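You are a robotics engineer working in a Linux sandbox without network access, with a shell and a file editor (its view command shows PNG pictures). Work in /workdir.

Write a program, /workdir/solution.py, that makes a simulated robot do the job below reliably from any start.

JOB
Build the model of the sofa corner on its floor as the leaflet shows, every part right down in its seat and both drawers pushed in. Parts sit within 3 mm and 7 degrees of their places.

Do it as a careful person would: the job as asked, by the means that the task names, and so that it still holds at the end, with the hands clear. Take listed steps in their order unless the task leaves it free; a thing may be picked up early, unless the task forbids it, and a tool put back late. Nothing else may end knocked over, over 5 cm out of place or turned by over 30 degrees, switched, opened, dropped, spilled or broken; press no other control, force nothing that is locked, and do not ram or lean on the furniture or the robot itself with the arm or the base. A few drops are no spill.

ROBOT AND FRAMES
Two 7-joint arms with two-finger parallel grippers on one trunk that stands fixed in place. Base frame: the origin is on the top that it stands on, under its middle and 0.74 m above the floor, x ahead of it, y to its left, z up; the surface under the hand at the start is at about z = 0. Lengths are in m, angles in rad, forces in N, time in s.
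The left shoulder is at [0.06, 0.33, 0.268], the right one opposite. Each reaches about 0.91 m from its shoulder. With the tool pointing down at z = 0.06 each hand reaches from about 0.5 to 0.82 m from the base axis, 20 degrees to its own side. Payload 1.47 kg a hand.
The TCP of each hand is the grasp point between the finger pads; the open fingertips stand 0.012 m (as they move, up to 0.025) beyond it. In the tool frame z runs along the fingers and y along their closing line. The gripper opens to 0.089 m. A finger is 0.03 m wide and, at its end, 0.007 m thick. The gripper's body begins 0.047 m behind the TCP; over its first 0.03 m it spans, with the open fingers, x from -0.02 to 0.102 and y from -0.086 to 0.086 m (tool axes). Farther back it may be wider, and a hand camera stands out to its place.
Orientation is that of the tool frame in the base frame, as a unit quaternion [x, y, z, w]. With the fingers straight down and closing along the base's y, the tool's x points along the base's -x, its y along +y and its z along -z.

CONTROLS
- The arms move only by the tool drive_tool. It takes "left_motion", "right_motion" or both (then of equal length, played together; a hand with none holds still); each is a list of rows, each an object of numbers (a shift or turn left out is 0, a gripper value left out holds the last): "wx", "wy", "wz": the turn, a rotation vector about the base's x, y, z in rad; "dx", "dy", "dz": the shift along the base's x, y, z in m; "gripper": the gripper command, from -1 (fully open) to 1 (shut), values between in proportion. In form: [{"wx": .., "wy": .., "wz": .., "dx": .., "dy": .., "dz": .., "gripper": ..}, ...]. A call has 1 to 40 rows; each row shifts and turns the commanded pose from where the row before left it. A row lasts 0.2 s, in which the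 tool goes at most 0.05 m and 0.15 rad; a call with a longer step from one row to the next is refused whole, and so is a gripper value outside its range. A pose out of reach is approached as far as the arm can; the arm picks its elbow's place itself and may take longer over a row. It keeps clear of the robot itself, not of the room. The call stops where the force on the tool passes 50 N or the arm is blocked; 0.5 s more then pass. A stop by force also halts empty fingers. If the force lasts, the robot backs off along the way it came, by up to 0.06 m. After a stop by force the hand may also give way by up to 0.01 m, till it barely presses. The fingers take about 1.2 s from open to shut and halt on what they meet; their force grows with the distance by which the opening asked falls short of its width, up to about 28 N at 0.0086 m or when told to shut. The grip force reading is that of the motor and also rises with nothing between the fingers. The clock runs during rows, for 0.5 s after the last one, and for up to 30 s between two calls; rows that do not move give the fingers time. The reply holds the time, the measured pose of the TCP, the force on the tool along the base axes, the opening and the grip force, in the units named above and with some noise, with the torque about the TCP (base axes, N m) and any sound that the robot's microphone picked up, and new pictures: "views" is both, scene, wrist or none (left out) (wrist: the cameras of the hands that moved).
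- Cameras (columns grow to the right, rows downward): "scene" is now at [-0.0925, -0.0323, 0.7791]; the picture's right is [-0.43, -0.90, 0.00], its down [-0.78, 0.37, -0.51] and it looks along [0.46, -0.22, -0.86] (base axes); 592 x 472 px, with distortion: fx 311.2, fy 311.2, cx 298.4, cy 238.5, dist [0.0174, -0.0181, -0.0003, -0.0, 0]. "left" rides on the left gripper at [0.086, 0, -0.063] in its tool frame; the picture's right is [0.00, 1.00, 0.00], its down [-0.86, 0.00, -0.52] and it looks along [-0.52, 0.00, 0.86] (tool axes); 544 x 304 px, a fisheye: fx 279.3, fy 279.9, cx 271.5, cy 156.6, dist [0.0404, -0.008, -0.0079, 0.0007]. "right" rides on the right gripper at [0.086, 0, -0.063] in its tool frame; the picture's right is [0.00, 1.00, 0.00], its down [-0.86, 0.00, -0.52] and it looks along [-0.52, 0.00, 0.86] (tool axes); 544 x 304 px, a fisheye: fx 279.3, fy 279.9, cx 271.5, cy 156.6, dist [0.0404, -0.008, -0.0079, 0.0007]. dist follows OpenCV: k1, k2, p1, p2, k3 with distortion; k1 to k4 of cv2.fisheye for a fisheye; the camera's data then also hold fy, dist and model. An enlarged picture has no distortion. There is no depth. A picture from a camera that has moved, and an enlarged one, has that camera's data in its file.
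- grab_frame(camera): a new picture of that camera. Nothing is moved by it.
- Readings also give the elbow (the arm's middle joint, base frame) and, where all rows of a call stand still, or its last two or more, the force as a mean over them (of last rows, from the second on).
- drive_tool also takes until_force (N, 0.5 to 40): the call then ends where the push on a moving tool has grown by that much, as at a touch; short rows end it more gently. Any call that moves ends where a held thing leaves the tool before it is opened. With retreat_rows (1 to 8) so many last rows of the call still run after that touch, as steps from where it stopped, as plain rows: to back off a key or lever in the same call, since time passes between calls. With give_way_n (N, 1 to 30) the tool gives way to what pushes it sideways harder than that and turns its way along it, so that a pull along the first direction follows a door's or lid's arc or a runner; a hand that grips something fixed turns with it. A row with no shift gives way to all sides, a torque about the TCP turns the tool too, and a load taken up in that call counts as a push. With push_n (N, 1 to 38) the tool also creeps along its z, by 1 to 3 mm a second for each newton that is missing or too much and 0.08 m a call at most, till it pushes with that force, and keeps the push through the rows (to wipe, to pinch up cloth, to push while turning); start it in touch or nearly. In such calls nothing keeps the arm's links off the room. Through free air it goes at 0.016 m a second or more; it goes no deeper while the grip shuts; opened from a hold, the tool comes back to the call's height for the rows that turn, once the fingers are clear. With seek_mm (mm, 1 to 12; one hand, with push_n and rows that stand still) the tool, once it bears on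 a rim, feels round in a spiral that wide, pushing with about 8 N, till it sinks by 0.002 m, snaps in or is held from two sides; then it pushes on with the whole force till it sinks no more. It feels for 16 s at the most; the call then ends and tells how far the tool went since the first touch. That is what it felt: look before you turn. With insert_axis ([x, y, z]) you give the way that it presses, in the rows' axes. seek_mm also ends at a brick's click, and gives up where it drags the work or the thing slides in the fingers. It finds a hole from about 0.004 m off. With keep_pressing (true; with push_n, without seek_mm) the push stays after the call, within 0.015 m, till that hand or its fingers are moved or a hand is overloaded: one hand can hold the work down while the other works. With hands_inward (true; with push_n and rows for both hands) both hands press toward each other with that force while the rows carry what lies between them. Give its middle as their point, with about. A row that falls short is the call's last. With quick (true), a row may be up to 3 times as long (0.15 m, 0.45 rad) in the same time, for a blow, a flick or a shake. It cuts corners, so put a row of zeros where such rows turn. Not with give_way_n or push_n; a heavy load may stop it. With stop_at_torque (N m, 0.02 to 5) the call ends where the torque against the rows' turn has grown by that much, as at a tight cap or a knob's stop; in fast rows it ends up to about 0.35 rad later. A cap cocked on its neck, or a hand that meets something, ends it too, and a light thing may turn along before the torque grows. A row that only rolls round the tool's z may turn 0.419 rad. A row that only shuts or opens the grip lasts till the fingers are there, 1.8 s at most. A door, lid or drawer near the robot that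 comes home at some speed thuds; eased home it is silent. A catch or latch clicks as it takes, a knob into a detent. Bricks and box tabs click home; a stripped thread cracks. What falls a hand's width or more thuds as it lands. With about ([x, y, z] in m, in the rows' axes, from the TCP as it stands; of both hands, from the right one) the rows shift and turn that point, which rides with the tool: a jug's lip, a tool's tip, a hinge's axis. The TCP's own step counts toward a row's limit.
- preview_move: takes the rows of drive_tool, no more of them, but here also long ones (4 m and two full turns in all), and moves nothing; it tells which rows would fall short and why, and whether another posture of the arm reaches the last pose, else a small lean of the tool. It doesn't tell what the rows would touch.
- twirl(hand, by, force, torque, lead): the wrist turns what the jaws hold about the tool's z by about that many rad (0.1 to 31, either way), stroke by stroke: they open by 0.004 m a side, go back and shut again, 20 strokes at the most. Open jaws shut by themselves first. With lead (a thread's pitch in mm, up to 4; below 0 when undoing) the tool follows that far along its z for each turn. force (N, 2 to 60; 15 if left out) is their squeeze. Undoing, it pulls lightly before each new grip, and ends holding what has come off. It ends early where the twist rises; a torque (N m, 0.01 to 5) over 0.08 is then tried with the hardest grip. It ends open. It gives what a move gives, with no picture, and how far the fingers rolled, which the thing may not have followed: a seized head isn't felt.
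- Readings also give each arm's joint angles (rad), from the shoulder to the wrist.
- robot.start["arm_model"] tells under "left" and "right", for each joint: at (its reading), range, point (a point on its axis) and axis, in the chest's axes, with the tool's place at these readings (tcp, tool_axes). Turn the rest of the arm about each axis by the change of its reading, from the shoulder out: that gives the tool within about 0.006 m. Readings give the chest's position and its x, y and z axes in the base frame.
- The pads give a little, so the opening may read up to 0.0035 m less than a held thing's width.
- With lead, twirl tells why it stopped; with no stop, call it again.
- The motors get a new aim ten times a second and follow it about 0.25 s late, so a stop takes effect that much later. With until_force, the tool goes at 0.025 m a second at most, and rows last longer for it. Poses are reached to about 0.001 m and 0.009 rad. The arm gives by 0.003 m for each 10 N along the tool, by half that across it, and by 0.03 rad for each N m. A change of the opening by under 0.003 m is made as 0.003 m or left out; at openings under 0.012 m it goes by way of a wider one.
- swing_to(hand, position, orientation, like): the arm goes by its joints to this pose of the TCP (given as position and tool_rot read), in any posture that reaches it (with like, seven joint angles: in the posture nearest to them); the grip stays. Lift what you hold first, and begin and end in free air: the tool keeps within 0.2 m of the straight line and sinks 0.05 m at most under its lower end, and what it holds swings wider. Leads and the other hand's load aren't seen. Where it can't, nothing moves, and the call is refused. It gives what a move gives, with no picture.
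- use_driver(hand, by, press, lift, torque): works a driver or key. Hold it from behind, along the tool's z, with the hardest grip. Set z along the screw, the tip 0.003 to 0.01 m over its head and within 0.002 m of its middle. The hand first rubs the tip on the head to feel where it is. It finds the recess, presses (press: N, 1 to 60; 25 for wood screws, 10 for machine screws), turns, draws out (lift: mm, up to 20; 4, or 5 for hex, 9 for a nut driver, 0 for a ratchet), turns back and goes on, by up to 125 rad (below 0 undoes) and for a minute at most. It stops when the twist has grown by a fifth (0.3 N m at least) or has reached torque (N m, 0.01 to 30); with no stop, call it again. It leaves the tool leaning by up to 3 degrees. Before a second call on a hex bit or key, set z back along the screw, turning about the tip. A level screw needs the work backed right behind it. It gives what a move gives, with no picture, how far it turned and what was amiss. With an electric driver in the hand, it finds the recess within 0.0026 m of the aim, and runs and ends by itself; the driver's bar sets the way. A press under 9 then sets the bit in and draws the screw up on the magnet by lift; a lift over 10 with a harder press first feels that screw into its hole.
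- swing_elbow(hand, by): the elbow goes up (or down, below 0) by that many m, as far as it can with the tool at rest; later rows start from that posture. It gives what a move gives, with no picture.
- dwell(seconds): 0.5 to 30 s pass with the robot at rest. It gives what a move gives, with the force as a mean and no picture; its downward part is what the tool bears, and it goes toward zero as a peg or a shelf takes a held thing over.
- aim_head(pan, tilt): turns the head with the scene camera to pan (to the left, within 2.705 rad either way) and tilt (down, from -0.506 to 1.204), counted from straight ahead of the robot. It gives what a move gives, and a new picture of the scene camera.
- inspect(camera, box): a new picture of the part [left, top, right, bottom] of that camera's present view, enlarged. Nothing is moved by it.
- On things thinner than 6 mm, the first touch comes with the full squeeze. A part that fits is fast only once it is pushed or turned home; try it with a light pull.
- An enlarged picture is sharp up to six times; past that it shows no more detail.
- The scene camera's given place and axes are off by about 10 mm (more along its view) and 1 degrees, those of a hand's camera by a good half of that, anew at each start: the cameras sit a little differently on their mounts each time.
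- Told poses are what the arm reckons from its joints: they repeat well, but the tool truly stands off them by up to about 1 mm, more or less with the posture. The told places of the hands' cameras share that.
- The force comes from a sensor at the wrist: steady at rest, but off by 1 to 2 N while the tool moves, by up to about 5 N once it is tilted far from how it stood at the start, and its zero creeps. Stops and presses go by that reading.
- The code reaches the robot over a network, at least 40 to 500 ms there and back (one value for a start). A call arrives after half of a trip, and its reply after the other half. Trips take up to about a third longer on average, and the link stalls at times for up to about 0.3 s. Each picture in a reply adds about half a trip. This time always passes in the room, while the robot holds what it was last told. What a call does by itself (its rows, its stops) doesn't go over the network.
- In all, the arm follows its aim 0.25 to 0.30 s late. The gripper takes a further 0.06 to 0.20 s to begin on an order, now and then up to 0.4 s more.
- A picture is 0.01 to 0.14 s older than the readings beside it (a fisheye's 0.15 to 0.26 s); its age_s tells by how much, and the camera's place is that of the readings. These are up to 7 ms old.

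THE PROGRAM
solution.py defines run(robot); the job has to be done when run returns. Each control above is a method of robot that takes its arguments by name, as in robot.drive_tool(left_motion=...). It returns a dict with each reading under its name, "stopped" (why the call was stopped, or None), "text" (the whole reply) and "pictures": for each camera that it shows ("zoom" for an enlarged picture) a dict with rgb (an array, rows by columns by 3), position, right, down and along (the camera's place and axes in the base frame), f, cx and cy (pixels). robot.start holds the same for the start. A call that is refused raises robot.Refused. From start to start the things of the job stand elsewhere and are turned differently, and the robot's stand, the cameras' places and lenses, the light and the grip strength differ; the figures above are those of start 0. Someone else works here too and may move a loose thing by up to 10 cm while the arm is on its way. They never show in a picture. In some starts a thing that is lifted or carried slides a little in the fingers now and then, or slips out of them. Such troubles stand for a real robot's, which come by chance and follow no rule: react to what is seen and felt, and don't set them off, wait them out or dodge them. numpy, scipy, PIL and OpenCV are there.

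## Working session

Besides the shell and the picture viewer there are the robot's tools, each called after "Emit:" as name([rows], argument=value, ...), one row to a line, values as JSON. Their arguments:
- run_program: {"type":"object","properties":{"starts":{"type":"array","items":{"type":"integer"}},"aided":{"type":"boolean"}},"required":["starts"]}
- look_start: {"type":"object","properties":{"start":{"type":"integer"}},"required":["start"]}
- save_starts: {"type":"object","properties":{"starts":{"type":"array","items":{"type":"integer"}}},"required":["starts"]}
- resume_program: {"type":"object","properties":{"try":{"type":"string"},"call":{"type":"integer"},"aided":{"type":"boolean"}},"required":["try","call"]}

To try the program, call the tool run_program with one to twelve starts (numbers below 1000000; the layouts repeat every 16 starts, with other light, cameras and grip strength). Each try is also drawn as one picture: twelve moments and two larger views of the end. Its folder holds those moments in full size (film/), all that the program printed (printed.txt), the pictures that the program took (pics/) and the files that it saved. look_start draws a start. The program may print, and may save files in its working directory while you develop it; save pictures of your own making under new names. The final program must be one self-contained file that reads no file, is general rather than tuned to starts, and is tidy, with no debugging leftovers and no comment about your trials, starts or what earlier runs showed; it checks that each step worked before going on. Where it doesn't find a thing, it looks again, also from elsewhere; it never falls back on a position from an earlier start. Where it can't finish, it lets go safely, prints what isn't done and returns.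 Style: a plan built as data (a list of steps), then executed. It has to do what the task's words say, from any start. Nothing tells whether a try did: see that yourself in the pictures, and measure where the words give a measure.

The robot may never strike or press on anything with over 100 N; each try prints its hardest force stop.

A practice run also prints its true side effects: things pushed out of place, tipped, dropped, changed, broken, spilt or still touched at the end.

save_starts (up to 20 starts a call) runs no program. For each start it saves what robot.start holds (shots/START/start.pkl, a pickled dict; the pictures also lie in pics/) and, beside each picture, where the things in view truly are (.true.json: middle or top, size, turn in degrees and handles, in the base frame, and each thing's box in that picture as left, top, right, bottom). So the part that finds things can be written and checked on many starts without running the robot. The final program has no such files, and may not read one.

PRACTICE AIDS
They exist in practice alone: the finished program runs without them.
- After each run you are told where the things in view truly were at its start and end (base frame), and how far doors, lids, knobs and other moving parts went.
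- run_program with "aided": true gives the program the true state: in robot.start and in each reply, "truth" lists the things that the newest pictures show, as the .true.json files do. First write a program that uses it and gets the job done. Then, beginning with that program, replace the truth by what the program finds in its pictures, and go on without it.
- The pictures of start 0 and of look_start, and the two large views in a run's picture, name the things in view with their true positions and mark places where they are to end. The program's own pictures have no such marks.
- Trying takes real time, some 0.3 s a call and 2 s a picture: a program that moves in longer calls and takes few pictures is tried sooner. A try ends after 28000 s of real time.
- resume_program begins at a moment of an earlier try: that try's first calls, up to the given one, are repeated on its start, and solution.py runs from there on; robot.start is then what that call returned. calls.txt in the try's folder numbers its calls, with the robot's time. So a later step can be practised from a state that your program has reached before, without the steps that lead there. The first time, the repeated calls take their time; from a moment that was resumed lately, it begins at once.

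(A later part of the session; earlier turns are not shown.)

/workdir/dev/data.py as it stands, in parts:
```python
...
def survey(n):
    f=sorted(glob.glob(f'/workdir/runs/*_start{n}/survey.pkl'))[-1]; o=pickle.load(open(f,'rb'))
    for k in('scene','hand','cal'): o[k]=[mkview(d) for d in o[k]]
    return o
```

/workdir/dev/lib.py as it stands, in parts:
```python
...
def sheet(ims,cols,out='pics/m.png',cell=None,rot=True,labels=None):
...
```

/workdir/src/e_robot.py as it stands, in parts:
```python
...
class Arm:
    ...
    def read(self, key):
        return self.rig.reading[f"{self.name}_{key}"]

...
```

```bash
cd /workdir && cat src/c_view.py src/d_parts.py
```

```text
# ---------------------------------------------------------------------------
# Pictures, and the fit of shapes to their edges
# ---------------------------------------------------------------------------

class View:
    """A picture with its camera; fix is the camera's true frame in its told one."""

    def __init__(self, picture, fix=np.eye(4), cover=()):
        self.rgb = picture.get("rgb")
        self.size = np.array(self.rgb.shape[1::-1])
        axes = np.array([picture["right"], picture["down"], picture["along"]]).T
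        self.told = frame(picture["position"], Rotation.from_matrix(axes).as_matrix())
        self.T = self.told @ fix
        self.focal = np.array([picture["f"], picture.get("fy", picture["f"])])
        self.centre = np.array([picture["cx"], picture["cy"]])
        self.lens, self.dist = picture.get("model"), picture.get("dist")
        self.cover = list(cover)
        self.bounds = np.array([(0, 0), self.size - 1], float)
        self._smooth = None

    @property
    def eye(self):
        return self.T[:3, 3]

    def pixel(self, local):
        """Pixels of points given in the camera's frame."""
        side, depth = local[..., :2], local[..., 2:]
        if self.lens == "fisheye":
            off = np.maximum(norm(side, axis=-1, keepdims=True), 1e-9)
            angle = np.arctan2(off, depth)
            plane = side / off * angle * np.polyval([*self.dist[3::-1], 1], np.minimum(angle ** 2, 1.7))
        else:
            plane = side / np.maximum(depth, 1e-4)
            if self.lens:
                plane = plane * np.polyval([*self.dist[1::-1], 1], np.minimum(dot(plane, plane), 2))[..., None]
        return plane * self.focal + self.centre

    def project(self, points):
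        return self.pixel(apply(inv(self.T), points))

    def holds(self, pixels, margin=0):
        return ((pixels > self.bounds[0] + margin) & (pixels < self.bounds[1] - margin)).all(-1)

    def covered(self, points, cover=()):
        """Which points lie behind the fingers or other known things."""
        hit = np.zeros(len(points), bool)
        for shape, T in [*self.cover, *cover]:
            hit |= shape.blocks(apply(inv(T), self.eye), apply(inv(T), points))
        return hit

    @property
    def smooth(self):
        if self._smooth is None:
            self._smooth = cv2.GaussianBlur(self.rgb.astype(np.float32), (0, 0), 0.8)
        return self._smooth


def sample(image, pixels):
    pixels = np.atleast_3d(pixels).astype(np.float32) if pixels.ndim == 3 else pixels[None].astype(np.float32)
    return cv2.remap(image, pixels[..., 0], pixels[..., 1], cv2.INTER_LINEAR, borderMode=cv2.BORDER_REPLICATE)


class Edges:
    """The contour of a shape in one view, with the picture's edge strength across it."""

    def __init__(self, view, shape, local, reach, gain, cover=(), count=220):
        eye = inv(local)[:3, 3]
        self.view = view
        self.scale = view.focal[0] / norm(apply(local, shape.middle))
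        step = max(3 / self.scale, min(shape.radius * 9 / count, 9 / self.scale))
        points, outward, share, kind = shape.contour(eye, step)
        pixels = view.pixel(apply(local, points))
        keep = view.holds(pixels, 3)
        ray = unit(points - eye)
        for side in (-1, 1):
            probes = points + side * 0.7 * MM * outward - 1.5 * MM * ray
            keep[keep] = ~view.covered(apply(view.T @ local, probes[keep]), cover)
        self.seen = share[keep].sum() / max(share.sum(), 1e-9)
        self.points, self.share, self.kind, self.pixels = points[keep], share[keep], kind[keep], pixels[keep]
        tangent = np.cross(outward, ray)[keep]
        along = unit(view.pixel(apply(local, self.points + 1e-4 * tangent)) - self.pixels)
        self.normal = along[:, ::-1] * (1, -1)
        out = view.pixel(apply(local, self.points + 1e-4 * outward[keep])) - self.pixels
        self.normal *= np.sign(dot(self.normal, out))[:, None]
        half = int(reach * self.scale) + 4
        self.offsets = np.arange(-half, half + 1.0)
        self.strength = np.zeros((len(self.points), len(self.offsets)))
        if len(self.points):
            line = self.pixels[:, None] + self.offsets[:, None] * self.normal[:, None]
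            colour = sum(sample(view.smooth, line + k * along[:, None]) for k in (-2.0, 0.0, 2.0)) / 3 + 12
            slope = np.gradient(colour, axis=1) / norm(colour.mean(1) + 12, axis=1)[:, None, None]
            shade = dot(slope, unit(colour))
            tint = norm(slope - shade[..., None] * unit(colour), axis=2)
            self.strength = np.hypot(gain[0] * shade, gain[1] * tint)
            self.strength[self.kind == HOLE] = np.maximum(shade[self.kind == HOLE], 0)

    def moved(self, local):
        """How far the points go along their normals (pixels) with the shape at another place."""
        return dot(self.view.pixel(apply(local, self.points)) - self.pixels, self.normal)

    def peaks(self, width):
        """Per point the best edge near the contour: its offset and how distinct it is (0 to 1)."""
        s = self.strength
        crest = (s[:, 1:-1] >= s[:, :-2]) & (s[:, 1:-1] > s[:, 2:])
        merit = crest * distinct(s[:, 1:-1]) * np.exp(-0.5 * (self.offsets[1:-1] / width) ** 2)
        rows, best = np.arange(len(s)), merit.argmax(1) + 1
        left, top, right = s[rows, best - 1], s[rows, best], s[rows, best + 1]
        fine = 0.5 * (right - left) / np.maximum(2 * top - left - right, 1e-9)
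        return self.offsets[best] + np.clip(fine, -0.5, 0.5), distinct(top) * (merit.max(1) > 0)

    def ridge(self, blur):
        """The edge strength less its surroundings, smoothed by so many pixels."""
        s = distinct(self.strength).astype(np.float32)
        wide = [cv2.GaussianBlur(s, (2 * int(3 * w) + 1, 1), w, borderType=cv2.BORDER_REPLICATE)
                for w in (blur, 3 * blur + 3)]
        return wide[0] - 0.7 * wide[1]


def distinct(strength):
    return strength ** 2 / (strength ** 2 + 0.016 ** 2)


@dataclass
class Fit:
    x: np.ndarray
    match: float            # share of the contour that lies on an edge of the picture
    seen: float             # share of the contour that is in view
    spread: np.ndarray      # standard error of x


def fit(views, shape, place, x, slack, gain=(1, 4), cover=(), search=None, widths=(1.2, 0.7, 0.4, 0.3, 0.3)):
    """Find the numbers x for which the shape at place(view, x), in the camera's frame, lies on the edges.

    slack tells how far each number may be off, search gives a grid of steps to try first.
    """
    x, slack = np.array(x, float), np.array(slack, float)
    prior = x.copy()

    def linear(reach):
        edges = [Edges(v, shape, place(v, x), reach, gain, cover) for v in views]
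        edges = [e for e in edges if len(e.points) > 5]
        rates = [np.stack([e.moved(place(e.view, x + 1e-4 * d)) for d in np.eye(len(x))], 1) / 1e-4 for e in edges]
        return edges, rates

    if search is not None:
        steps, reach, blur = search
        merit = -0.002 * ((steps / slack) ** 2).sum(1)
        edges, rates = linear(reach)
        for e, rate in zip(edges, rates):
            at = np.clip(np.round(steps @ rate.T - e.offsets[0]), 0, len(e.offsets) - 1).astype(int)
            values = e.ridge(max(1.0, blur * e.scale))[np.arange(len(rate)), at]
            merit += values @ e.share / e.share.sum() / len(edges)
        x += steps[merit.argmax()]
    result = Fit(x, 0.0, 0.0, slack)
    for width in widths:
        edges, rates = linear(3 * width * MM)
        if not edges:
            return Fit(x, 0.0, 0.0, slack)
        soft = np.concatenate([np.full(len(e.points), max(width * MM * e.scale, 1.0)) for e in edges])
        found = [e.peaks(max(width * MM * e.scale, 1.0)) for e in edges]
        offset, clear = (np.concatenate(c) for c in zip(*found))
        share, rate = np.concatenate([e.share for e in edges]), np.vstack(rates)
        step = np.zeros(len(x))
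        for _ in range(4):
            weight = 0.3 * share * clear / (1 + ((offset - rate @ step) / (0.7 * soft)) ** 2) ** 2
            hold = (rate.T * weight) @ rate + np.diag(slack ** -2.0)
            step = np.linalg.solve(hold, (rate.T * weight) @ offset + (prior - x) / slack ** 2)
        x = x + step
        on = clear * (np.abs(offset - rate @ step) < 0.5 + soft)
        result = Fit(x, on @ share / share.sum(), max(e.seen for e in edges), np.sqrt(np.diag(inv(hold))))
    return result


def grid(*axes):
    """All steps for a search, from (range either way, spacing) for each number."""
    ticks = [np.arange(-round(r / s), round(r / s) + 1) * s for r, s in axes]
    return np.stack(np.meshgrid(*ticks, indexing="ij"), -1).reshape(-1, len(axes))


# ---------------------------------------------------------------------------
# The kit (mm). Each part has its origin in the middle of its underside,
# x to the right and y to the back as it stands in the model.
# ---------------------------------------------------------------------------

X, Y, Z = range(3)
BOTH = (-1, 1)
ROUND = 0


@dataclass(eq=False)
class Kind:
    name: str
    shape: Shape
    grips: tuple = ()       # (closing axis, x, y and z range of what the pads can bear on)
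    turns: int = 1          # in how many ways it can be turned on the spot and look the same
    lowest: float = 2.0     # how near to its underside the fingertips may come in its seat
    gain: tuple = (1, 4)    # weight of shade and of tint in its edges

    def __post_init__(self):
        self.blocks = np.array([block(*np.c_[s.corners.min(0), s.corners.max(0)] / MM) for s in self.shape.solids])
        self.bulk = block(*np.c_[self.shape.low, self.shape.high] / MM)[None]


@dataclass(eq=False)
class Thing:
    kind: Kind
    pose: np.ndarray

    @property
    def middle(self):
        return apply(self.pose, self.kind.shape.middle)

    @property
    def corners(self):
        return apply(self.pose, self.kind.shape.corners)


def cushion(name, width, depth, height, axes, **more):
    sizes = (width, depth, height)
    flat = [span(size - 6, middle) for size, middle in zip(sizes, (0, 0, height / 2))]
    whole = [span(width), span(depth), (0, height)]
    grips = [(axis, *flat[:axis], whole[axis], *flat[axis + 1:]) for axis in axes]
    return Kind(name, Shape([box(*whole, rounded=4)]), grips, **more)


def pin(x, y, foot, top, radius=3.0):
    return turned([(foot, radius), (top - 2, radius), (top, radius - 1.3)], x, y, 16)


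BASE_PINS = [(s * x, y) for s in BOTH for x, y in ((14.7, -8.2), (50.7, -8.2), (75.2, -19.2), (75.2, 2.8), (55, 21.2))]

FLOOR = Kind("floor", Shape(
    [box((-150, 209), (-141, 80), (0, 30))],
    [circle(66 * i, 17 * j, 30, 4.45, 16) for i in BOTH for j in BOTH]
    + [rectangle(32 * i, -94, 30, 12.65, 48.6) for i in BOTH]
    + [rectangle(0, 66, 30, 200.9, 12.75), rectangle(152, 26, 30, 100.8, 40.7), circle(-120, 22, 30, 16.3)],
    outlined=False))
LEG = Kind("leg", Shape([turned([(0, 3.2), (1, 4.15), (10.6, 4.15)]), turned([(10.6, 4.4), (21.5, 6.5), (32.4, 6.5)]),
                         pin(0, 0, 32.4, 39, 3.5)]),
           [(X, span(13), span(4), (21.5, 32.4))], ROUND, lowest=14)
BASE = Kind("base", Shape([box(span(167.8), span(57.8), (0, 16), rounded=3)] + [pin(x, y, 16, 23.8) for x, y in BASE_PINS]),
            [(Y, span(162), span(57.8), (2.5, 13.5))])
PAD = cushion("pad", 63.8, 40.8, 13.9, (X, Y), turns=2)
BACK = cushion("back", 167.8, 14.7, 50, (Y, Z), lowest=18)
ARMREST = cushion("armrest", 16.9, 40.8, 32.2, (X, Y, Z), turns=2, lowest=16)
TRESTLE = Kind("trestle", Shape([box(span(12), span(48), (0, 12.5)), box(span(12), span(48), (34, 41.4)), pin(0, 0, 41.4, 50)]
                                + [box(span(12), span(4.9, 21.55 * s), (12.5, 34)) for s in BOTH]),
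               [(Y, span(12), span(48), (0, 41.4)), (X, span(12), span(48), (34, 41.4))], 2, lowest=16)
TOP = Kind("table top", Shape([box(span(103.7), span(53.6), (0, 8.5))]),
           [(Y, span(103.7), span(53.6), (0, 8.5))], 2, lowest=1)
STAND = Kind("lamp stand", Shape([turned([(0, 16), (11.5, 16)], creases=True), turned([(82, 5.9), (100, 5.9)], creases=True),
                                  pin(0, 0, 100, 112)]),
             [(X, span(11.8), span(4), (82, 100))], ROUND)
SHADE = Kind("lampshade", Shape([turned([(0, 18), (27, 17.1)], creases=True)]),
             [(X, span(35.5), span(4), (0, 27))], ROUND)
SIDEBOARD = Kind("sideboard", Shape([box(span(100.2), span(40), (0, 77.5))], [circle(26.5, 0, 77.5, 7.5)]),
                 [(Y, span(100), span(40), (0, 77.5)), (Z, span(100), span(40), (0, 77.5))], lowest=14)
VASE = Kind("vase", Shape([turned([(0, 6.7), (8.2, 6.7)]), turned([(8.2, 7), (13.6, 9.5), (23.8, 9.5), (30.5, 4.7)]),
                           turned([(30.5, 4.7), (36.8, 5.85)], creases=True)]),
            [(X, span(19), span(4), (13.6, 23.8))], ROUND, lowest=11)
DRAWER = Kind("drawer", Shape([box(span(42.8), (-11, 24), (0, 19.7)), box(span(12), (-24, -11), (4.5, 15.3))]),
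              [(X, span(12), (-24, -11), (4.5, 15.3)), (X, span(42.8), (-11, 24), (0, 19.7))], lowest=-4)
WINDOW = Kind("window", Shape([box(span(200), span(12), (0, 139))]),
              [(Y, span(200), span(12), (0, 139))], 2)
```

```bash
cd /workdir && cat src/e_robot.py src/f_sight.py src/g_moves.py
```

```text
# ---------------------------------------------------------------------------
# The robot: arms, cameras and head
# ---------------------------------------------------------------------------

ROW_KEYS = ("dx", "dy", "dz", "wx", "wy", "wz")
CAMERA_PLACE = (0.086, 0.0, -0.063)
PARK_BEARING = 1.4
TRUNK = [block((-120, 70), (-55, 55), (-30, 130), 25), capsule((0, 0, 0.1), (-0.16, 0, 0.75), 0.06)]


class Trouble(Exception):
    """Something went otherwise than planned."""


def step_between(a, b):
    return np.r_[b[:3, 3] - a[:3, 3], turn_of(b @ inv(a))]


def stepped(T, step):
    return frame(T[:3, 3] + step[:3], Rotation.from_rotvec(step[3:]).as_matrix() @ T[:3, :3])


def as_rows(frames):
    return [dict(zip(ROW_KEYS, map(float, step_between(a, b)))) for a, b in zip(frames, frames[1:])]


def paced(frames, pace):
    """Frames along the same way, spaced so that no row is longer than pace."""
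    steps = np.array([step_between(a, b) for a, b in zip(frames, frames[1:])])
    rows = np.maximum(norm(steps[:, :3], axis=1) / pace, norm(steps[:, 3:], axis=1) / 0.13)
    marks = np.r_[0, np.cumsum(rows + 1e-9)]
    places = np.interp(np.linspace(0, marks[-1], int(np.ceil(marks[-1])) + 1), marks, np.arange(len(marks)))
    index = np.minimum(places.astype(int), len(steps) - 1)
    return [stepped(frames[i], (place - i) * steps[i]) for i, place in zip(index, places)]


def box_around(view, pixel, width, height):
    """A box of pixels about this one that lies within the picture."""
    half = np.minimum(np.array([width, height]) / 2, view.size / 2)
    middle = np.clip(pixel, half, view.size - half)
    return [int(round(v)) for v in (*(middle - half), *(middle + half))]


class Arm:
    """One arm with its hand and camera. aim is the tool frame that it was last told."""

    def __init__(self, rig, name):
        start = rig.robot.start
        self.rig, self.name = rig, name
        self.chain = Chain(start["arm_model"][name], frame(start["chest position"], np.array(start["chest axes"]).T))
        self.parking = self.chain.poised(np.sign(self.chain.foot[1]) * PARK_BEARING)
        self.parked = False
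        self.aim = self.tool
        self.lens = View(start["pictures"][name])
        self.mount = frame(CAMERA_PLACE, (inv(self.tool) @ self.lens.told)[:3, :3])
        self.fix = np.eye(4)
        self.offsets = []

    def read(self, key):
        return self.rig.reading[f"{self.name}_{key}"]

    @property
    def tool(self):
        return frame(self.read("position"), Rotation.from_quat(self.read("tool_rot")).as_matrix())

    @property
    def q(self):
        return np.array(self.read("joint angles"))

    @property
    def gap(self):
        return self.read("finger_gap")

    @property
    def force(self):
        return np.array(self.read("ft_force"))

    def play(self, rows, **options):
        """Run rows; returns why they were stopped, if they were."""
        self.parked = False
        stopped = self.rig.call("drive_tool", **{f"{self.name}_motion": rows}, **options)["stopped"]
        for row in rows:
            self.aim = stepped(self.aim, np.array([row.get(key, 0.0) for key in ROW_KEYS]))
        lag = step_between(self.aim, self.tool)
        astray = stopped or "push_n" in options or norm(lag[:3]) > 3 * MM or norm(lag[3:]) > 0.03
        self.aim = stepped(self.aim, lag * (1.0 if astray else 0.2))
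        return stopped

    def drive(self, *stretches, pace=0.045, rest=1, grip=None, **options):
        """Go along stretches of tool frames, with a halt between them; returns why it stopped short, if it did."""
        rows, at = [], self.aim
        for stretch in stretches:
            frames = paced([at, *np.reshape(stretch, (-1, 4, 4))], pace)
            if np.abs(frames[-1] - at).max() > 1e-4:
                rows += [{}] * bool(rows) + as_rows(frames)
            at = frames[-1]
        rows += [{}] * max(rest, not rows)
        if grip is not None:
            rows[0] = {**rows[0], "gripper": float(np.clip(1 - 2 * grip / OPEN, -1, 1))}
        for first in range(0, len(rows), 40):
            stopped = self.play(rows[first:first + 40], **options)
            if stopped:
                return stopped
        return None

    def set_gap(self, gap):
        self.play([{"gripper": float(np.clip(1 - 2 * gap / OPEN, -1, 1))}])

    def can_follow(self, frames):
        """Whether the robot itself finds this way open."""
        reply = self.rig.call("preview_move", **{f"{self.name}_motion": as_rows([self.aim, *frames])})
        return "fall short" not in reply["text"]

    def swing(self, posture):
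        T = self.chain.forward(posture)[0][0]
        try:
            reply = self.rig.call("swing_to", hand=self.name, position=T[:3, 3].tolist(), like=posture.tolist(),
                                  orientation=Rotation.from_matrix(T[:3, :3]).as_quat().tolist())
        except self.rig.robot.Refused as refusal:
            raise Trouble(f"the {self.name} arm can't swing: {refusal}")
        self.aim, self.parked = self.tool, False
        if reply["stopped"]:
            raise Trouble(f"the {self.name} arm was stopped: {reply['stopped']}")

    def camera(self, tool):
        return tool @ self.mount @ self.fix

    def picture(self, middle, radius):
        """An enlarged picture from the hand that takes in a ball about this point."""
        local = apply(inv(self.camera(self.tool)), middle)
        width = np.clip(2 * self.lens.focal[0] * radius / norm(local), self.lens.size[0] / 6, self.lens.size[0] / 1.5)
        box = box_around(self.lens, self.lens.pixel(local), width, 40)
        picture = self.rig.call("inspect", camera=self.name, box=box)["pictures"]["zoom"]
        self.offsets.append(picture["position"] - apply(self.tool, CAMERA_PLACE))
        view = View({**picture, "position": picture["position"] - np.mean(self.offsets, 0)}, self.fix)
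        view.tool = view.told @ inv(self.mount)
        view.cover = [(Shape([box_with_margin(r) for r in finger_ranges(self.gap)]), view.tool)]
        view.bounds[:, 1] = np.clip(view.centre[1] + 0.78 * view.focal[1] * np.array(BOTH), 0, view.size[1] - 1)
        return view


def box_with_margin(ranges):
    x, y, z = np.array(ranges, float)
    return box(x + (-1, 1), y + (-0.3, 0.3), z + (-1, 0))


class Rig:
    """The robot and its newest readings."""

    def __init__(self, robot):
        self.robot, self.reading = robot, robot.start
        self.arms = [Arm(self, "left"), Arm(self, "right")]
        self.head = View(robot.start["pictures"]["scene"])
        self.head_fix = np.eye(4)

    def call(self, control, **arguments):
        reply = getattr(self.robot, control)(**arguments)
        if "left_position" in reply:
            self.reading = reply
        return reply

    def other(self, arm):
        return self.arms[arm is self.arms[0]]

    def turn_head(self, pan, tilt):
        self.head = View(self.call("aim_head", pan=pan, tilt=tilt)["pictures"]["scene"], self.head_fix)
        return self.head

    def picture(self, middle, zoom):
        """An enlarged picture from the head."""
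        box = box_around(self.head, self.head.project(middle), *self.head.size / zoom)
        return View(self.call("inspect", camera="scene", box=box)["pictures"]["zoom"], self.head_fix)


# ---------------------------------------------------------------------------
# Finding the floor, and setting the cameras right by it
# ---------------------------------------------------------------------------

FLOOR_TOP = FLOOR.shape.high[2]


def plan_view(view, image, low, high, z, cell):
    """The picture as seen from straight above, rows along x and columns along y; and where it is known."""
    x, y = np.meshgrid(np.arange(low[0], high[0], cell), np.arange(low[1], high[1], cell), indexing="ij")
    local = apply(inv(view.T), np.stack([x, y, np.full_like(x, z)], -1))
    pixels = view.pixel(local)
    return sample(image, pixels), view.holds(pixels) & (local[..., 2] > 0)


def spot_floor(view, middle, reach, yaws):
    """The pose at which the pattern of the floor's dark holes fits the picture best."""
    cell, half = 3 * MM, 85
    low = np.array(middle[:2]) - reach - half * cell
    grey, known = plan_view(view, view.smooth.mean(2), low, 2 * np.array(middle[:2]) - low, FLOOR_TOP, cell)
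    around = cv2.morphologyEx(grey, cv2.MORPH_CLOSE, np.ones((21, 21)))
    dark = (np.clip(1.3 - 1.5 * grey / (around + 1), 0, 0.8) * known).astype(np.float32)
    starts = FLOOR.shape.edges[:, 0]
    rings = np.split(starts, np.flatnonzero(norm(starts[1:] - FLOOR.shape.edges[:-1, 1], axis=1) > 0) + 1)
    best = (-np.inf, None)
    for yaw in yaws:
        pattern = np.zeros((2 * half + 1, 2 * half + 1), np.float32)
        for ring in rings:
            corners = apply(upright(0, 0, 0, yaw), ring)[:, 1::-1] / cell + half
            cv2.fillConvexPoly(pattern, np.round(corners * 8).astype(np.int32), 1.0, shift=3)
        pattern = cv2.GaussianBlur(pattern, (0, 0), 1.0) - cv2.GaussianBlur(pattern, (0, 0), 5.0)
        _, score, _, (column, row) = cv2.minMaxLoc(cv2.matchTemplate(dark, pattern, cv2.TM_CCORR))
        if score > best[0]:
            best = score, upright(*(low + (np.array([row, column]) + half) * cell), 0, yaw)
    return best[1]


def fit_freely(view, shape, pose, slack, widths, cover=()):
    """Fit all six freedoms of a pose in one view; returns the pose and the fit."""
    found = fit([view], shape, lambda v, x: inv(v.T) @ pose @ twist(x), np.zeros(6), slack, cover=cover, widths=widths)
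    return pose @ twist(found.x), found


def sight_floor(view, guess, reach, turn):
    """The floor's pose in a view of a camera that may still be off by a centimetre, and the fit."""
    pose = spot_floor(view, guess[:3, 3], reach, yaw_of(guess) + grid((turn, 2 * DEG))[:, 0])
    for widths in ((4, 3, 2, 1.5), (1.2, 0.8, 0.6, 0.5)):
        pose, found = fit_freely(view, FLOOR.shape, pose, [0.02] * 3 + [0.04] * 3, widths)
    return pose, found


def solve_fix(sightings, floor, slack):
    """From (told camera, floor in the camera's frame) pairs: the camera's fix, the floor, and the misfit of each."""
    marks = np.array(rectangle(20, -20, 30, 240, 160)) * MM

    def misfits(x):
        true = apply(floor @ upright(x[6], x[7], 0, x[8]), marks)
        return np.array([apply(told @ twist(x[:6]) @ local, marks) - true for told, local in sightings])

    x = least_squares(lambda x: np.r_[misfits(x).ravel() / (0.3 * MM), x / slack], np.zeros(9), loss="soft_l1", x_scale=MM).x
    return twist(x[:6]), floor @ upright(x[6], x[7], 0, x[8]), norm(misfits(x), axis=2).mean(1)


def calibrate(views, floor):
    """A hand camera's fix from its views of the floor, the high ones first; also the floor and each view's misfit."""
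    slack = np.array([0.01] * 3 + [0.015] * 3 + [0.03, 0.03, 0.05])
    fix, sightings = np.eye(4), {}
    for index in [*range(len(views))] * 2:
        view = views[index]
        view.T = view.told @ fix
        if len(sightings) < 3:
            pose, found = sight_floor(view, floor, 0.04, 4 * DEG)
        else:
            pose, found = fit_freely(view, FLOOR.shape, floor, [0.003] * 3 + [0.006] * 3, (1.5, 1.0, 0.7, 0.5, 0.4, 0.3))
        sightings.pop(index, None)
        if found.match > 0.8:
            sightings[index] = view.told, inv(view.T) @ pose
        if sightings:
            fix, floor, misfits = solve_fix(list(sightings.values()), floor, slack)
    return fix, floor, misfits if sightings else []


# ---------------------------------------------------------------------------
# What stands on the table, and the arms' ways through it
# ---------------------------------------------------------------------------

TABLE = block((-500, 1500), (-1500, 1500), (-100, 0))
UPWARD, ACROSS, DOWNWARD = slice(0, 7), slice(6, 31), slice(30, 37)


def pointing_down(position, yaw, tilt=0.0):
    """A tool frame whose camera looks toward yaw; tilt raises its view."""
    return upright(*position, yaw) @ frame(turn=(0, -tilt, 0)) @ DOWN


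def raised(T, height):
    return shifted(T, (0, 0, height))


def ways(foot, start, goal):
    """Paths from one tool frame to another, cheapest first: up, round the arm's foot at one height, and down."""
    along = np.r_[np.zeros(6), np.linspace(0, 1, 25), np.ones(6)]
    ends = np.array([start[:3, 3], goal[:3, 3]]) - foot
    bearing = np.interp(along, (0, 1), np.arctan2(ends[:, 1], ends[:, 0]))
    radius = np.interp(along, (0, 1), norm(ends[:, :2], axis=1))
    short = yaw_of(goal @ inv(start))
    options = []
    for turn in (short, short - np.copysign(2 * np.pi, short)):
        rest = turn_of(upright(0, 0, 0, -turn) @ goal @ inv(start))
        turns = Rotation.from_rotvec(np.outer(along, turn * UP)) * Rotation.from_rotvec(np.outer(along, rest))
        path = np.tile(np.eye(4), (len(along), 1, 1))
        path[:, :3, :3] = turns.as_matrix() @ start[:3, :3]
        for rise, bulge in itertools.product((0, 0.025, 0.05, 0.09, 0.14, 0.21), (0, 0.08, -0.08)):
            level = ends[:, 2].max() + rise
            r = radius + bulge * np.sqrt(np.abs(np.sin(np.pi * along)))
            z = np.interp(np.arange(len(along)), (0, 6, 30, 36), (ends[0, 2], level, level, ends[1, 2]))
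            path[:, :3, 3] = foot + np.c_[r * np.cos(bearing), r * np.sin(bearing), z]
            options.append((rise + 0.6 * abs(bulge) + 0.04 * abs(turn), path.copy()))
    return np.array([path for _, path in sorted(options, key=lambda option: option[0])])


class Room:
    """The things known to be on the table, and the blocks of what is only to be kept clear of."""

    def __init__(self):
        self.things, self.fixtures = [], [TABLE]

    def blocks(self, without=()):
        return [*self.fixtures, *(b for t in self.things if t not in without for b in carried(t.pose, t.kind.blocks))]

    def cover(self, without=()):
        return [(t.kind.shape, t.pose) for t in self.things if t not in without]


class Mover:
    """Plans and makes the arms' moves. One arm works while the other is parked."""

    def __init__(self, rig, room):
        self.rig, self.room = rig, room

    def obstacles(self, arm, without=()):
        other = self.rig.other(arm)
        parked = np.vstack([other.chain.links(other.parking)[0],
                            carried(other.chain.forward(other.parking)[0][0], hand_blocks(OPEN))])
        parked[:, 4, 0] += 0.03
        column = capsule(arm.chain.foot, arm.chain.points[0], 0.078)
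        return [*self.room.blocks(without), *TRUNK, *parked, column]

    def arm_room(self, arm, q, obstacles):
        """The least of the links' clearance and of the joints' leeway (0.1 rad counting as 0.01 m)."""
        flat = q.reshape(-1, 7)
        links = clearance(arm.chain.links(flat)[:, 3:], obstacles) - 0.004
        return np.minimum(links, 0.1 * (arm.chain.leeway(flat) - 0.03)).reshape(q.shape[:-1])

    def routes(self, arm, start, q, goal, gap=OPEN, load=None):
        """The open paths to a tool frame with their last postures. load is a thing and its pose in the tool frame."""
        obstacles = self.obstacles(arm, load[:1] if load else ())
        paths = ways(arm.chain.foot, start, goal)
        need = np.full(paths.shape[1], 1 * MM)
        need[ACROSS] = 12 * MM
        room = clearance(carried(paths, hand_blocks(gap)), obstacles) - need
        room[:, :6] -= np.minimum(room[:, :1] - 1 * MM, 0)
        if load:
            cargo = carried(paths[:, 6:] @ load[1], load[0].kind.bulk)
            room[:, 6:] = np.minimum(room[:, 6:], clearance(cargo, obstacles) - need[6:])
        paths = paths[room.min(1) >= 0]
        if not len(paths):
            return []
        postures, miss = arm.chain.follow(paths, q)
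        room = self.arm_room(arm, postures, obstacles)
        good = (miss < 1 * MM) & (room[:, -1] >= 0) & (room.min(1) >= np.minimum(room[:, 0] - 2 * MM, 0))
        return list(zip(paths[good], postures[good, -1]))

    def go(self, arm, goal, load=None):
        """Bring the tool to a frame; False if there is no way."""
        self.park(self.rig.other(arm))
        gap = arm.gap if load else OPEN
        for path, _ in self.routes(arm, arm.aim, arm.q, goal, gap, load)[:6]:
            if arm.can_follow(path[1:]):
                stopped = arm.drive(path[UPWARD], path[ACROSS], path[DOWNWARD], rest=2, pace=0.03 if load else 0.045,
                                    grip=None if load else OPEN)
                if stopped:
                    raise Trouble(f"the {arm.name} arm was stopped: {stopped}")
                return True
        return False

    def rise(self, arm):
        """Bring the empty hand up to where it can swing."""
        high = arm.chain.forward(arm.chain.above(arm.aim))[0][0]
        climb = high[2, 3] - arm.aim[2, 3]
        if climb < 0.02:
            return
        if norm((arm.aim[:3, 3] - arm.chain.foot)[:2]) > 0.3 and arm.can_follow([raised(arm.aim, climb)]):
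            arm.drive(raised(arm.aim, climb), rest=0)
        elif not self.go(arm, high):
            arm.drive(raised(shifted(arm.aim, -0.06 * arm.aim[:3, 2]), 0.08), rest=0)

    def visit(self, arm, goal):
        """Bring the empty hand to a tool frame from a fresh posture above it."""
        self.park(self.rig.other(arm))
        self.rise(arm)
        arm.swing(arm.chain.above(goal))
        return self.go(arm, goal)

    def park(self, arm):
        if not arm.parked:
            self.rise(arm)
            arm.swing(arm.parking)
            arm.parked = True
```

```bash
cd /workdir && cat dev/x3.py dev/lib.py dev/data.py dev/build.py dev/mont.py; ls shots shots/0 shots/0/pics start0/pics; ls runs
```

```text
import pickle,time
class Rec:
    def __init__(s,robot): s.r=robot; s.start=robot.start; s.Refused=robot.Refused; s.last=None
    def __getattr__(s,n):
        def f(**k):
            s.last=getattr(s.r,n)(**k); return s.last
        return f
def run(robot):
    rec=Rec(robot); rig=Rig(rec); room=Room(); mv=Mover(rig,room); out=dict(scene=[],hand=[],truth={})
    def note():
        for t in rec.last.get('truth',[]): out['truth'][t['name'],tuple(t['centre'])]=t
    for a in rig.arms: mv.park(a)
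    for pan in (0.55,-0.65,0.0):
        v=rig.turn_head(pan,1.04); out['scene'].append(v); note()
        for p in {0.55:[(.2,.45),(.47,.45)],-0.65:[(.2,-.4),(.47,-.4),(.2,-.72),(.47,-.72)],0.0:[(.2,.12),(.47,.12),(.2,-.14),(.47,-.14)]}[pan]:
            out['scene'].append(rig.picture((*p,0),3)); note()
    F=spot_floor(v,(0.33,0),np.array([0.25,0.55]),np.arange(0,360,3)*DEG); F=upright(F[0,3],F[1,3],0,yaw_of(F))
    room.things.append(Thing(FLOOR,F))
    room.fixtures+= [block((455,800),(-1500,1500),(0,150)),block((560,800),(-1500,1500),(0,270))]
    for a in rig.arms:
        side=np.sign(a.chain.foot[1]); sg=[]
        for b in (1.0,0.1,-0.9):
            T=a.chain.forward(a.chain.poised(side*b))[0][0]; T=pointing_down(T[:3,3],side*b+np.pi,-0.1)
            if mv.visit(a,T):
                v=a.picture(apply(a.camera(a.tool),(0,0,.4)),1); v.hand=a.name; out['hand'].append(v); note()
            else: print('no view',a.name,b)
        V=[]
        for k,(x,z,yaw) in enumerate([(-70,220,-2.4),(20,230,-0.3),(90,220,1.8),(30,130,0.8),(-20,130,-1.3)]):
            for dx,dy in((0,0),(-50*side,20),(-100*side,40)):
                T=pointing_down(apply(F,np.array((dx+x*side,dy-20,z))*MM),side*yaw)
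                q=a.chain.above(T)
                if k==0 and not mv.routes(a,a.chain.forward(q)[0][0],q,T): continue
                if (mv.go if k else mv.visit)(a,T): break
            else: print('no cal',a.name,k); continue
            v=a.picture(apply(a.camera(a.tool),(0,0,.4)),1); v.hand=a.name; out.setdefault('cal',[]).append(v); V.append(v)
        a.fix,F,res=calibrate(V,F); print((np.std(a.offsets,0)*1e3).round(2),end=' ')
        print(a.name,(np.r_[a.fix[:3,3],turn_of(a.fix)]*1e3).round(1),(F[:2,3]*1e3).round(1),round(yaw_of(F)/DEG,2),(res*1e3).round(2),(np.mean(a.offsets,0)*1e3).round(2))
        out[a.name]=(a.fix,F)
    for k in('scene','hand','cal'): out[k]=[{n:x for n,x in v.__dict__.items() if n not in('cover','_smooth')} for v in out[k]]
    pickle.dump(out,open('survey.pkl','wb'))
import glob,pickle,json,sys,time
for _f in sorted(glob.glob('/workdir/src/*.py')): exec(compile(open(_f).read(),_f,'exec'))
np.set_printoptions(precision=2,suppress=True,linewidth=170)
def overlay(view,items,scale=1,img=None,crop=None):
    im=(view.rgb[...,::-1] if img is None else img).copy()
    if scale!=1: im=cv2.resize(im,None,fx=scale,fy=scale,interpolation=cv2.INTER_CUBIC)
    for shape,T in items:
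        e=Edges(view,shape,inv(view.T)@T,0.001,(1,4))
        for p,k in zip(e.pixels,e.kind):
            q=np.round((p+0.5)*scale-0.5).astype(int); cv2.circle(im,tuple(map(int,q)),1 if scale>1 else 0,[(0,0,255),(255,0,0),(0,255,0)][k],-1)
    if crop is not None:
        px=(view.project(apply(items[0][1],items[0][0].corners))*scale); lo=np.maximum(px.min(0)-crop,0).astype(int); hi=(px.max(0)+crop).astype(int)
        im=im[lo[1]:hi[1],lo[0]:hi[0]]
    return im
def sheet(ims,cols,out='pics/m.png',cell=None,rot=True,labels=None):
    ims=[np.ascontiguousarray(i[::-1,::-1] if rot else i) for i in ims]
    if cell: ims=[cv2.resize(i,None,fx=cell/max(i.shape[:2]),fy=cell/max(i.shape[:2]),interpolation=cv2.INTER_AREA if cell<max(i.shape[:2]) else cv2.INTER_CUBIC) for i in ims]
    H=max(i.shape[0] for i in ims); W=max(i.shape[1] for i in ims); M=np.zeros((-(-len(ims)//cols)*H,cols*W,3),np.uint8)
    for k,i in enumerate(ims):
        if labels: cv2.putText(i,str(labels[k]),(3,14),0,0.45,(0,0,255),1)
        M[k//cols*H:k//cols*H+i.shape[0],k%cols*W:k%cols*W+i.shape[1]]=i
    cv2.imwrite(out,M)
exec(open('/workdir/dev/lib.py').read())
def mkview(d):
    v=View.__new__(View); v.__dict__.update(d); v._smooth=None; v.cover=[]
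    if 'tool' in d: v.cover=[(Shape([box_with_margin(r) for r in finger_ranges(OPEN)]),v.tool)]
    return v
def survey(n):
    f=sorted(glob.glob(f'/workdir/runs/*_start{n}/survey.pkl'))[-1]; o=pickle.load(open(f,'rb'))
    for k in('scene','hand','cal'): o[k]=[mkview(d) for d in o[k]]
    return o
# usage: build.py [extra files...]  -> solution.py = src/*.py + extras
import sys,glob
txt=''.join(open(f).read() for f in sorted(glob.glob('/workdir/src/*.py')))
for f in sys.argv[1:]: txt+='\n\n'+open(f).read()
open('/workdir/solution.py','w').write(txt); print(len(txt.splitlines()),'lines')
import sys,cv2,numpy as np
# usage: mont.py out cols scale [rot] files...
out,cols,sc=sys.argv[1],int(sys.argv[2]),float(sys.argv[3]); fs=sys.argv[4:]
rot=False
if fs[0]=='rot': rot=True; fs=fs[1:]
ims=[cv2.imread(f) for f in fs]
if rot: ims=[i[::-1,::-1].copy() for i in ims]
H=max(i.shape[0] for i in ims); W=max(i.shape[1] for i in ims)
rows=-(-len(ims)//cols); M=np.zeros((rows*H,cols*W,3),np.uint8)
for k,i in enumerate(ims):
    cv2.putText(i,fs[k].split('/')[-1][:-4],(3,14),0,0.45,(0,0,255),1)
    M[k//cols*H:k//cols*H+i.shape[0],k%cols*W:k%cols*W+i.shape[1]]=i
if sc!=1: M=cv2.resize(M,None,fx=sc,fy=sc,interpolation=cv2.INTER_AREA if sc<1 else cv2.INTER_CUBIC)
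cv2.imwrite(out,M)
shots:
0
1
10
11
12
13
14
15
2
3
4
5
6
7
8
9

shots/0:
pics
start.pkl

shots/0/pics:
000_left.json
000_left.png
000_left.true.json
000_right.json
000_right.png
000_right.true.json
000_scene.json
000_scene.png
000_scene.true.json

start0/pics:
000_left.json
000_left.png
000_right.json
000_right.png
000_scene.json
000_scene.png
002_start1
003_start4
004_start4
005_start8
006_start7
007_start4
008_start4
009_start4
010_start4
011_start4
012_start4
013_start0
014_start1
014_start2
014_start3
014_start4
014_start5
014_start6
014_start7
014_start8
015_start10
015_start11
015_start12
015_start13
015_start14
015_start15
015_start9
```

View /workdir/start0/pics/000_scene.png

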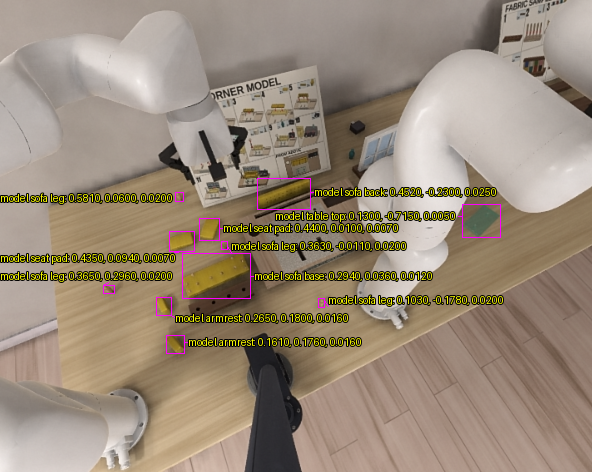

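```bash
cd /workdir && cat > dev/s1.py <<'E'
exec(open('dev/data.py').read())
n=int(sys.argv[1]); o=survey(n)
ims=[v.rgb[...,::-1] for v in o['scene']]
print([i.shape for i in ims])
sheet(ims,4,rot=False,cell=480)
for k,t in o['truth'].items(): print(t)
E
rm -f pics/m.png; python dev/s1.py 1 | cut -c1-220
```

```text
[(472, 592, 3), (476, 592, 3), (476, 592, 3), (472, 592, 3), (476, 592, 3), (476, 592, 3), (476, 592, 3), (476, 592, 3), (472, 592, 3), (476, 592, 3), (476, 592, 3), (476, 592, 3), (476, 592, 3)]
{'name': 'model sofa leg', 'centre': [0.365, 0.152, 0.02], 'size': [0.013, 0.013, 0.039], 'yaw': 170.0, 'tilt': 0, 'foot_top_z': [0.0, 0.039]}
{'name': 'model sofa leg', 'centre': [0.13, -0.056, 0.02], 'size': [0.013, 0.013, 0.039], 'yaw': -151.0, 'tilt': 0, 'foot_top_z': [0.0, 0.039]}
{'name': 'model sofa leg', 'centre': [0.468, -0.131, 0.02], 'size': [0.013, 0.013, 0.039], 'yaw': 126.0, 'tilt': 0, 'foot_top_z': [0.0, 0.039]}
{'name': 'model sofa leg', 'centre': [0.136, -0.169, 0.02], 'size': [0.013, 0.013, 0.039], 'yaw': 99.0, 'tilt': 0, 'foot_top_z': [0.0, 0.039]}
{'name': 'model sofa base', 'centre': [0.295, 0.036, 0.012], 'size': [0.168, 0.058, 0.024], 'yaw': -87.0, 'tilt': 0, 'foot_top_z': [0.0, 0.024]}
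{'name': 'model seat pad', 'centre': [0.093, 0.2, 0.007], 'size': [0.064, 0.041, 0.014], 'yaw': 69.0, 'tilt': 0, 'foot_top_z': [0.0, 0.014]}
{'name': 'model armrest', 'centre': [0.106, 0.047, 0.016], 'size': [0.017, 0.041, 0.032], 'yaw': -70.0, 'tilt': 0, 'foot_top_z': [0.0, 0.032]}
{'name': 'model seat pad', 'centre': [0.375, 0.001, 0.007], 'size': [0.064, 0.041, 0.014], 'yaw': -104.0, 'tilt': 0, 'foot_top_z': [0.0, 0.014]}
{'name': 'model armrest', 'centre': [0.165, 0.129, 0.016], 'size': [0.017, 0.041, 0.032], 'yaw': -11.0, 'tilt': 0, 'foot_top_z': [0.0, 0.032]}
{'name': 'model sofa back', 'centre': [0.328, 0.291, 0.025], 'size': [0.168, 0.015, 0.05], 'yaw': -14.0, 'tilt': 0, 'foot_top_z': [0.0, 0.05]}
{'name': 'model table trestle', 'centre': [0.149, -0.384, 0.025], 'size': [0.012, 0.048, 0.05], 'yaw': -95.0, 'tilt': 0, 'foot_top_z': [0.0, 0.05]}
{'name': 'model table top', 'centre': [0.301, -0.503, 0.005], 'size': [0.104, 0.054, 0.009], 'yaw': 94.0, 'tilt': 0, 'foot_top_z': [0.0, 0.009]}
{'name': 'model lampshade', 'centre': [0.03, -0.573, 0.014], 'size': [0.035, 0.035, 0.027], 'yaw': -107.0, 'tilt': 0, 'foot_top_z': [0.0, 0.027]}
{'name': 'model sideboard', 'centre': [0.387, -0.513, 0.039], 'size': [0.1, 0.04, 0.078], 'yaw': -97.0, 'tilt': 0, 'foot_top_z': [0.0, 0.078]}
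{'name': 'model drawer', 'centre': [0.31, -0.637, 0.01], 'size': [0.043, 0.048, 0.02], 'yaw': -143.0, 'tilt': 0, 'foot_top_z': [0.0, 0.02]}
{'name': 'model drawer', 'centre': [0.393, -0.672, 0.01], 'size': [0.043, 0.048, 0.02], 'yaw': -175.0, 'tilt': 0, 'foot_top_z': [0.0, 0.02]}
{'name': 'model vase', 'centre': [0.146, -0.707, 0.019], 'size': [0.019, 0.019, 0.037], 'yaw': 173.0, 'tilt': 0, 'foot_top_z': [0.0, 0.037]}
{'name': 'model table trestle', 'centre': [0.173, -0.517, 0.025], 'size': [0.012, 0.048, 0.05], 'yaw': -103.0, 'tilt': 0, 'foot_top_z': [0.0, 0.05]}
{'name': 'model lamp stand', 'centre': [0.238, -0.767, 0.056], 'size': [0.032, 0.032, 0.112], 'yaw': -54.0, 'tilt': 0, 'foot_top_z': [0.0, 0.112]}
```

View /workdir/pics/m.png

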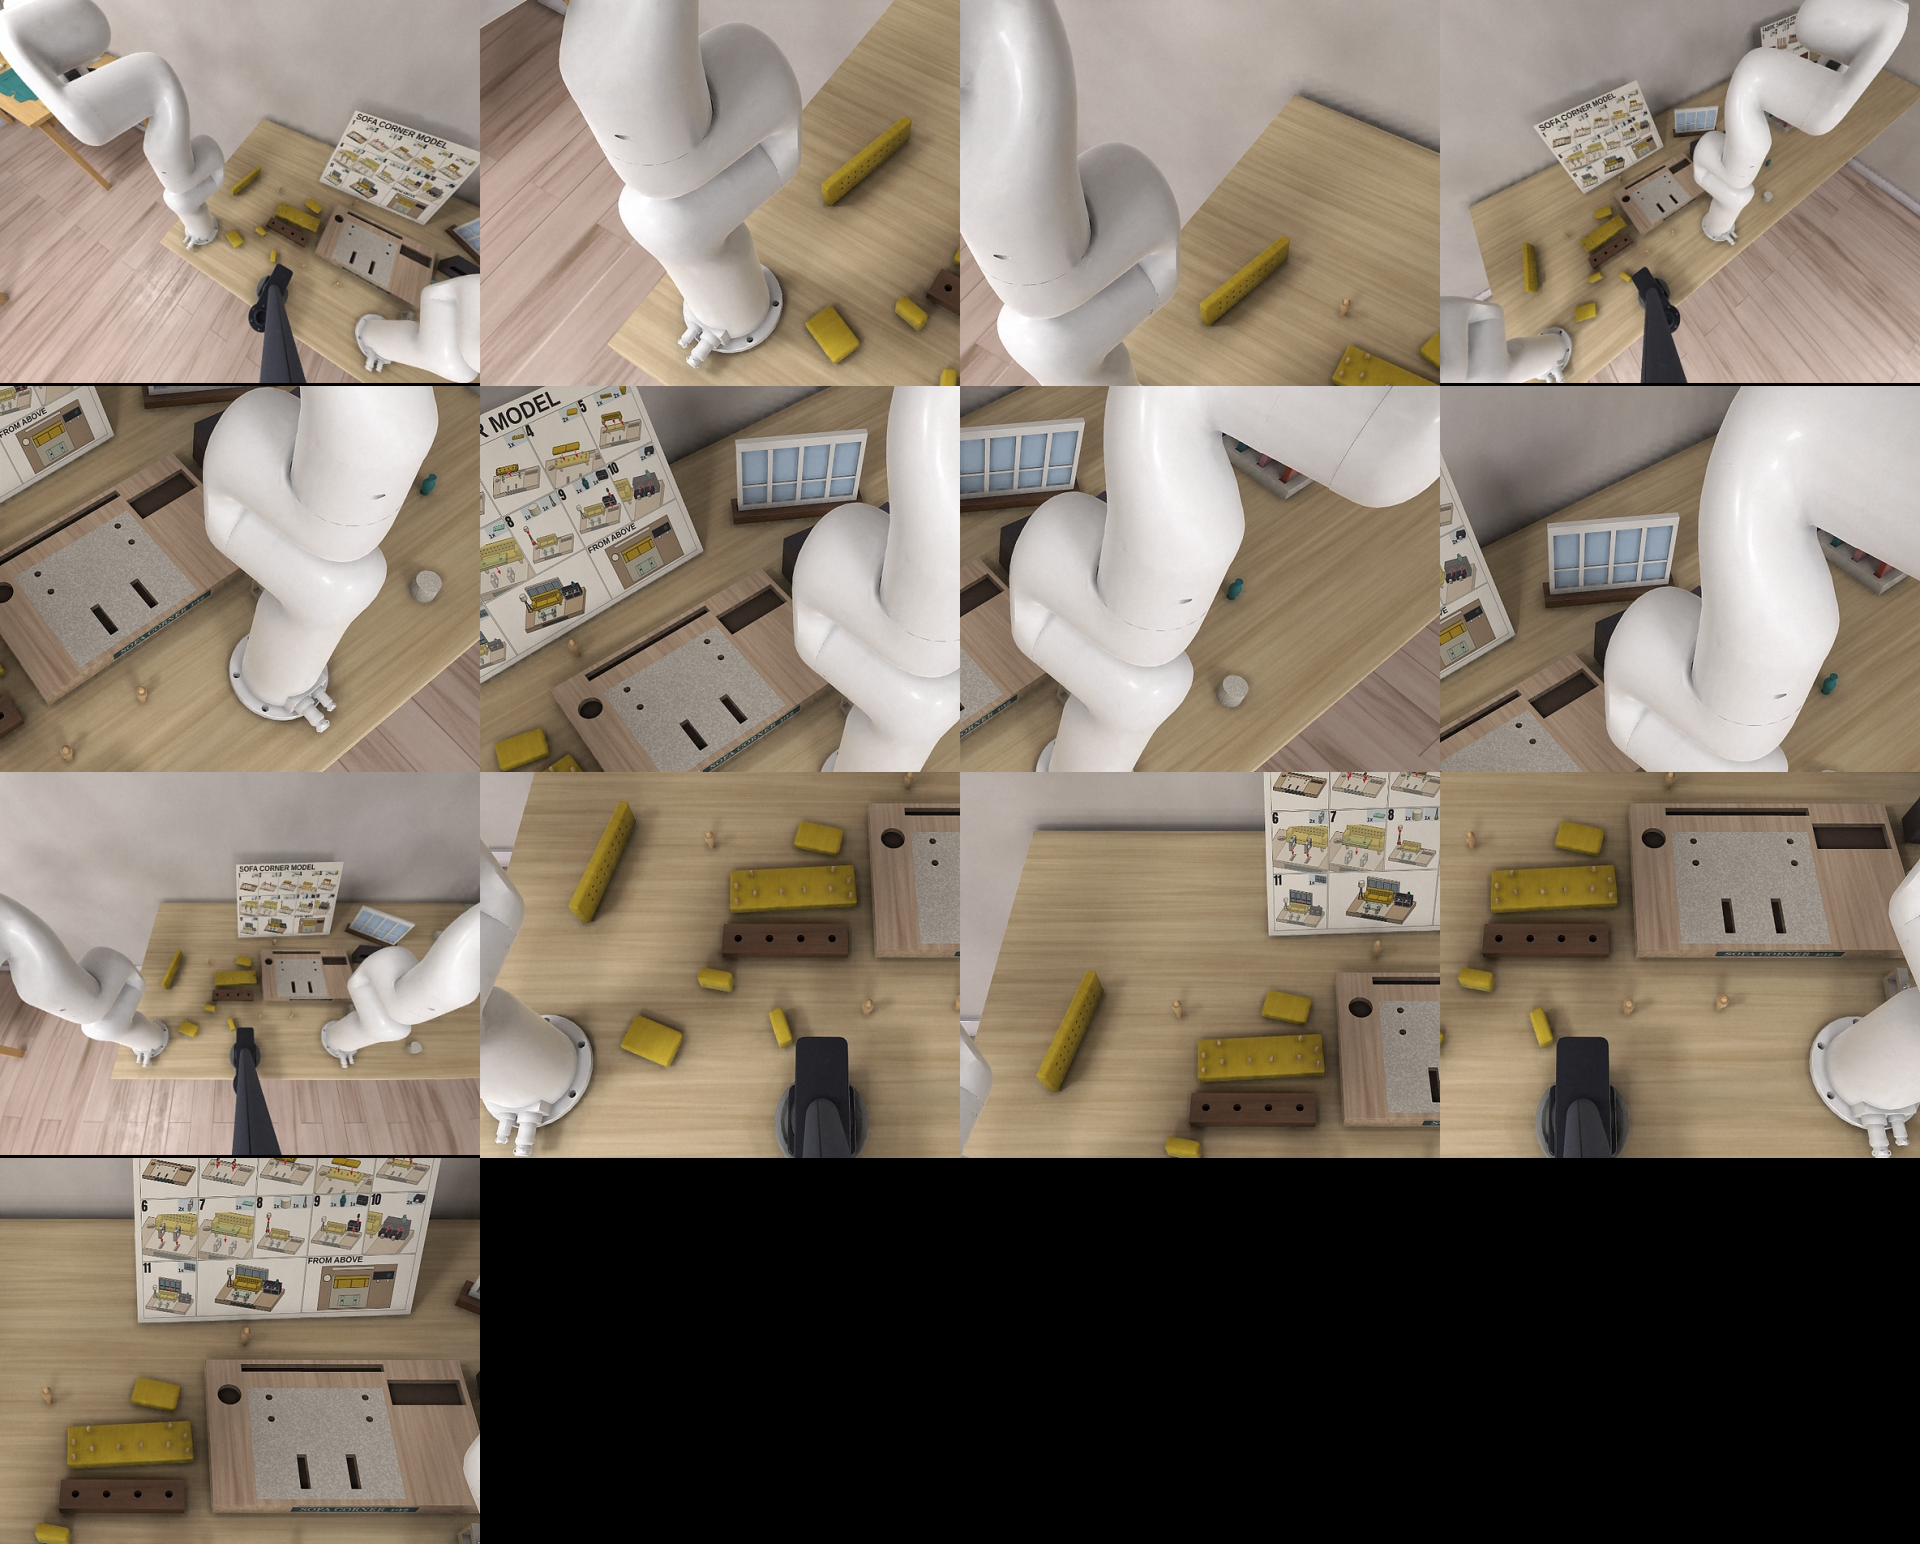

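```bash
cd /workdir && cat > dev/s2.py <<'E'
exec(open('dev/data.py').read())
ims=[]
for n in map(int,sys.argv[1:]):
    o=survey(n); ims+=[v.rgb[...,::-1] for v in o['hand']]
sheet(ims,3,rot=True,cell=544)
E
rm -f pics/m.png; python dev/s2.py 1
```

```text
(no output)
```

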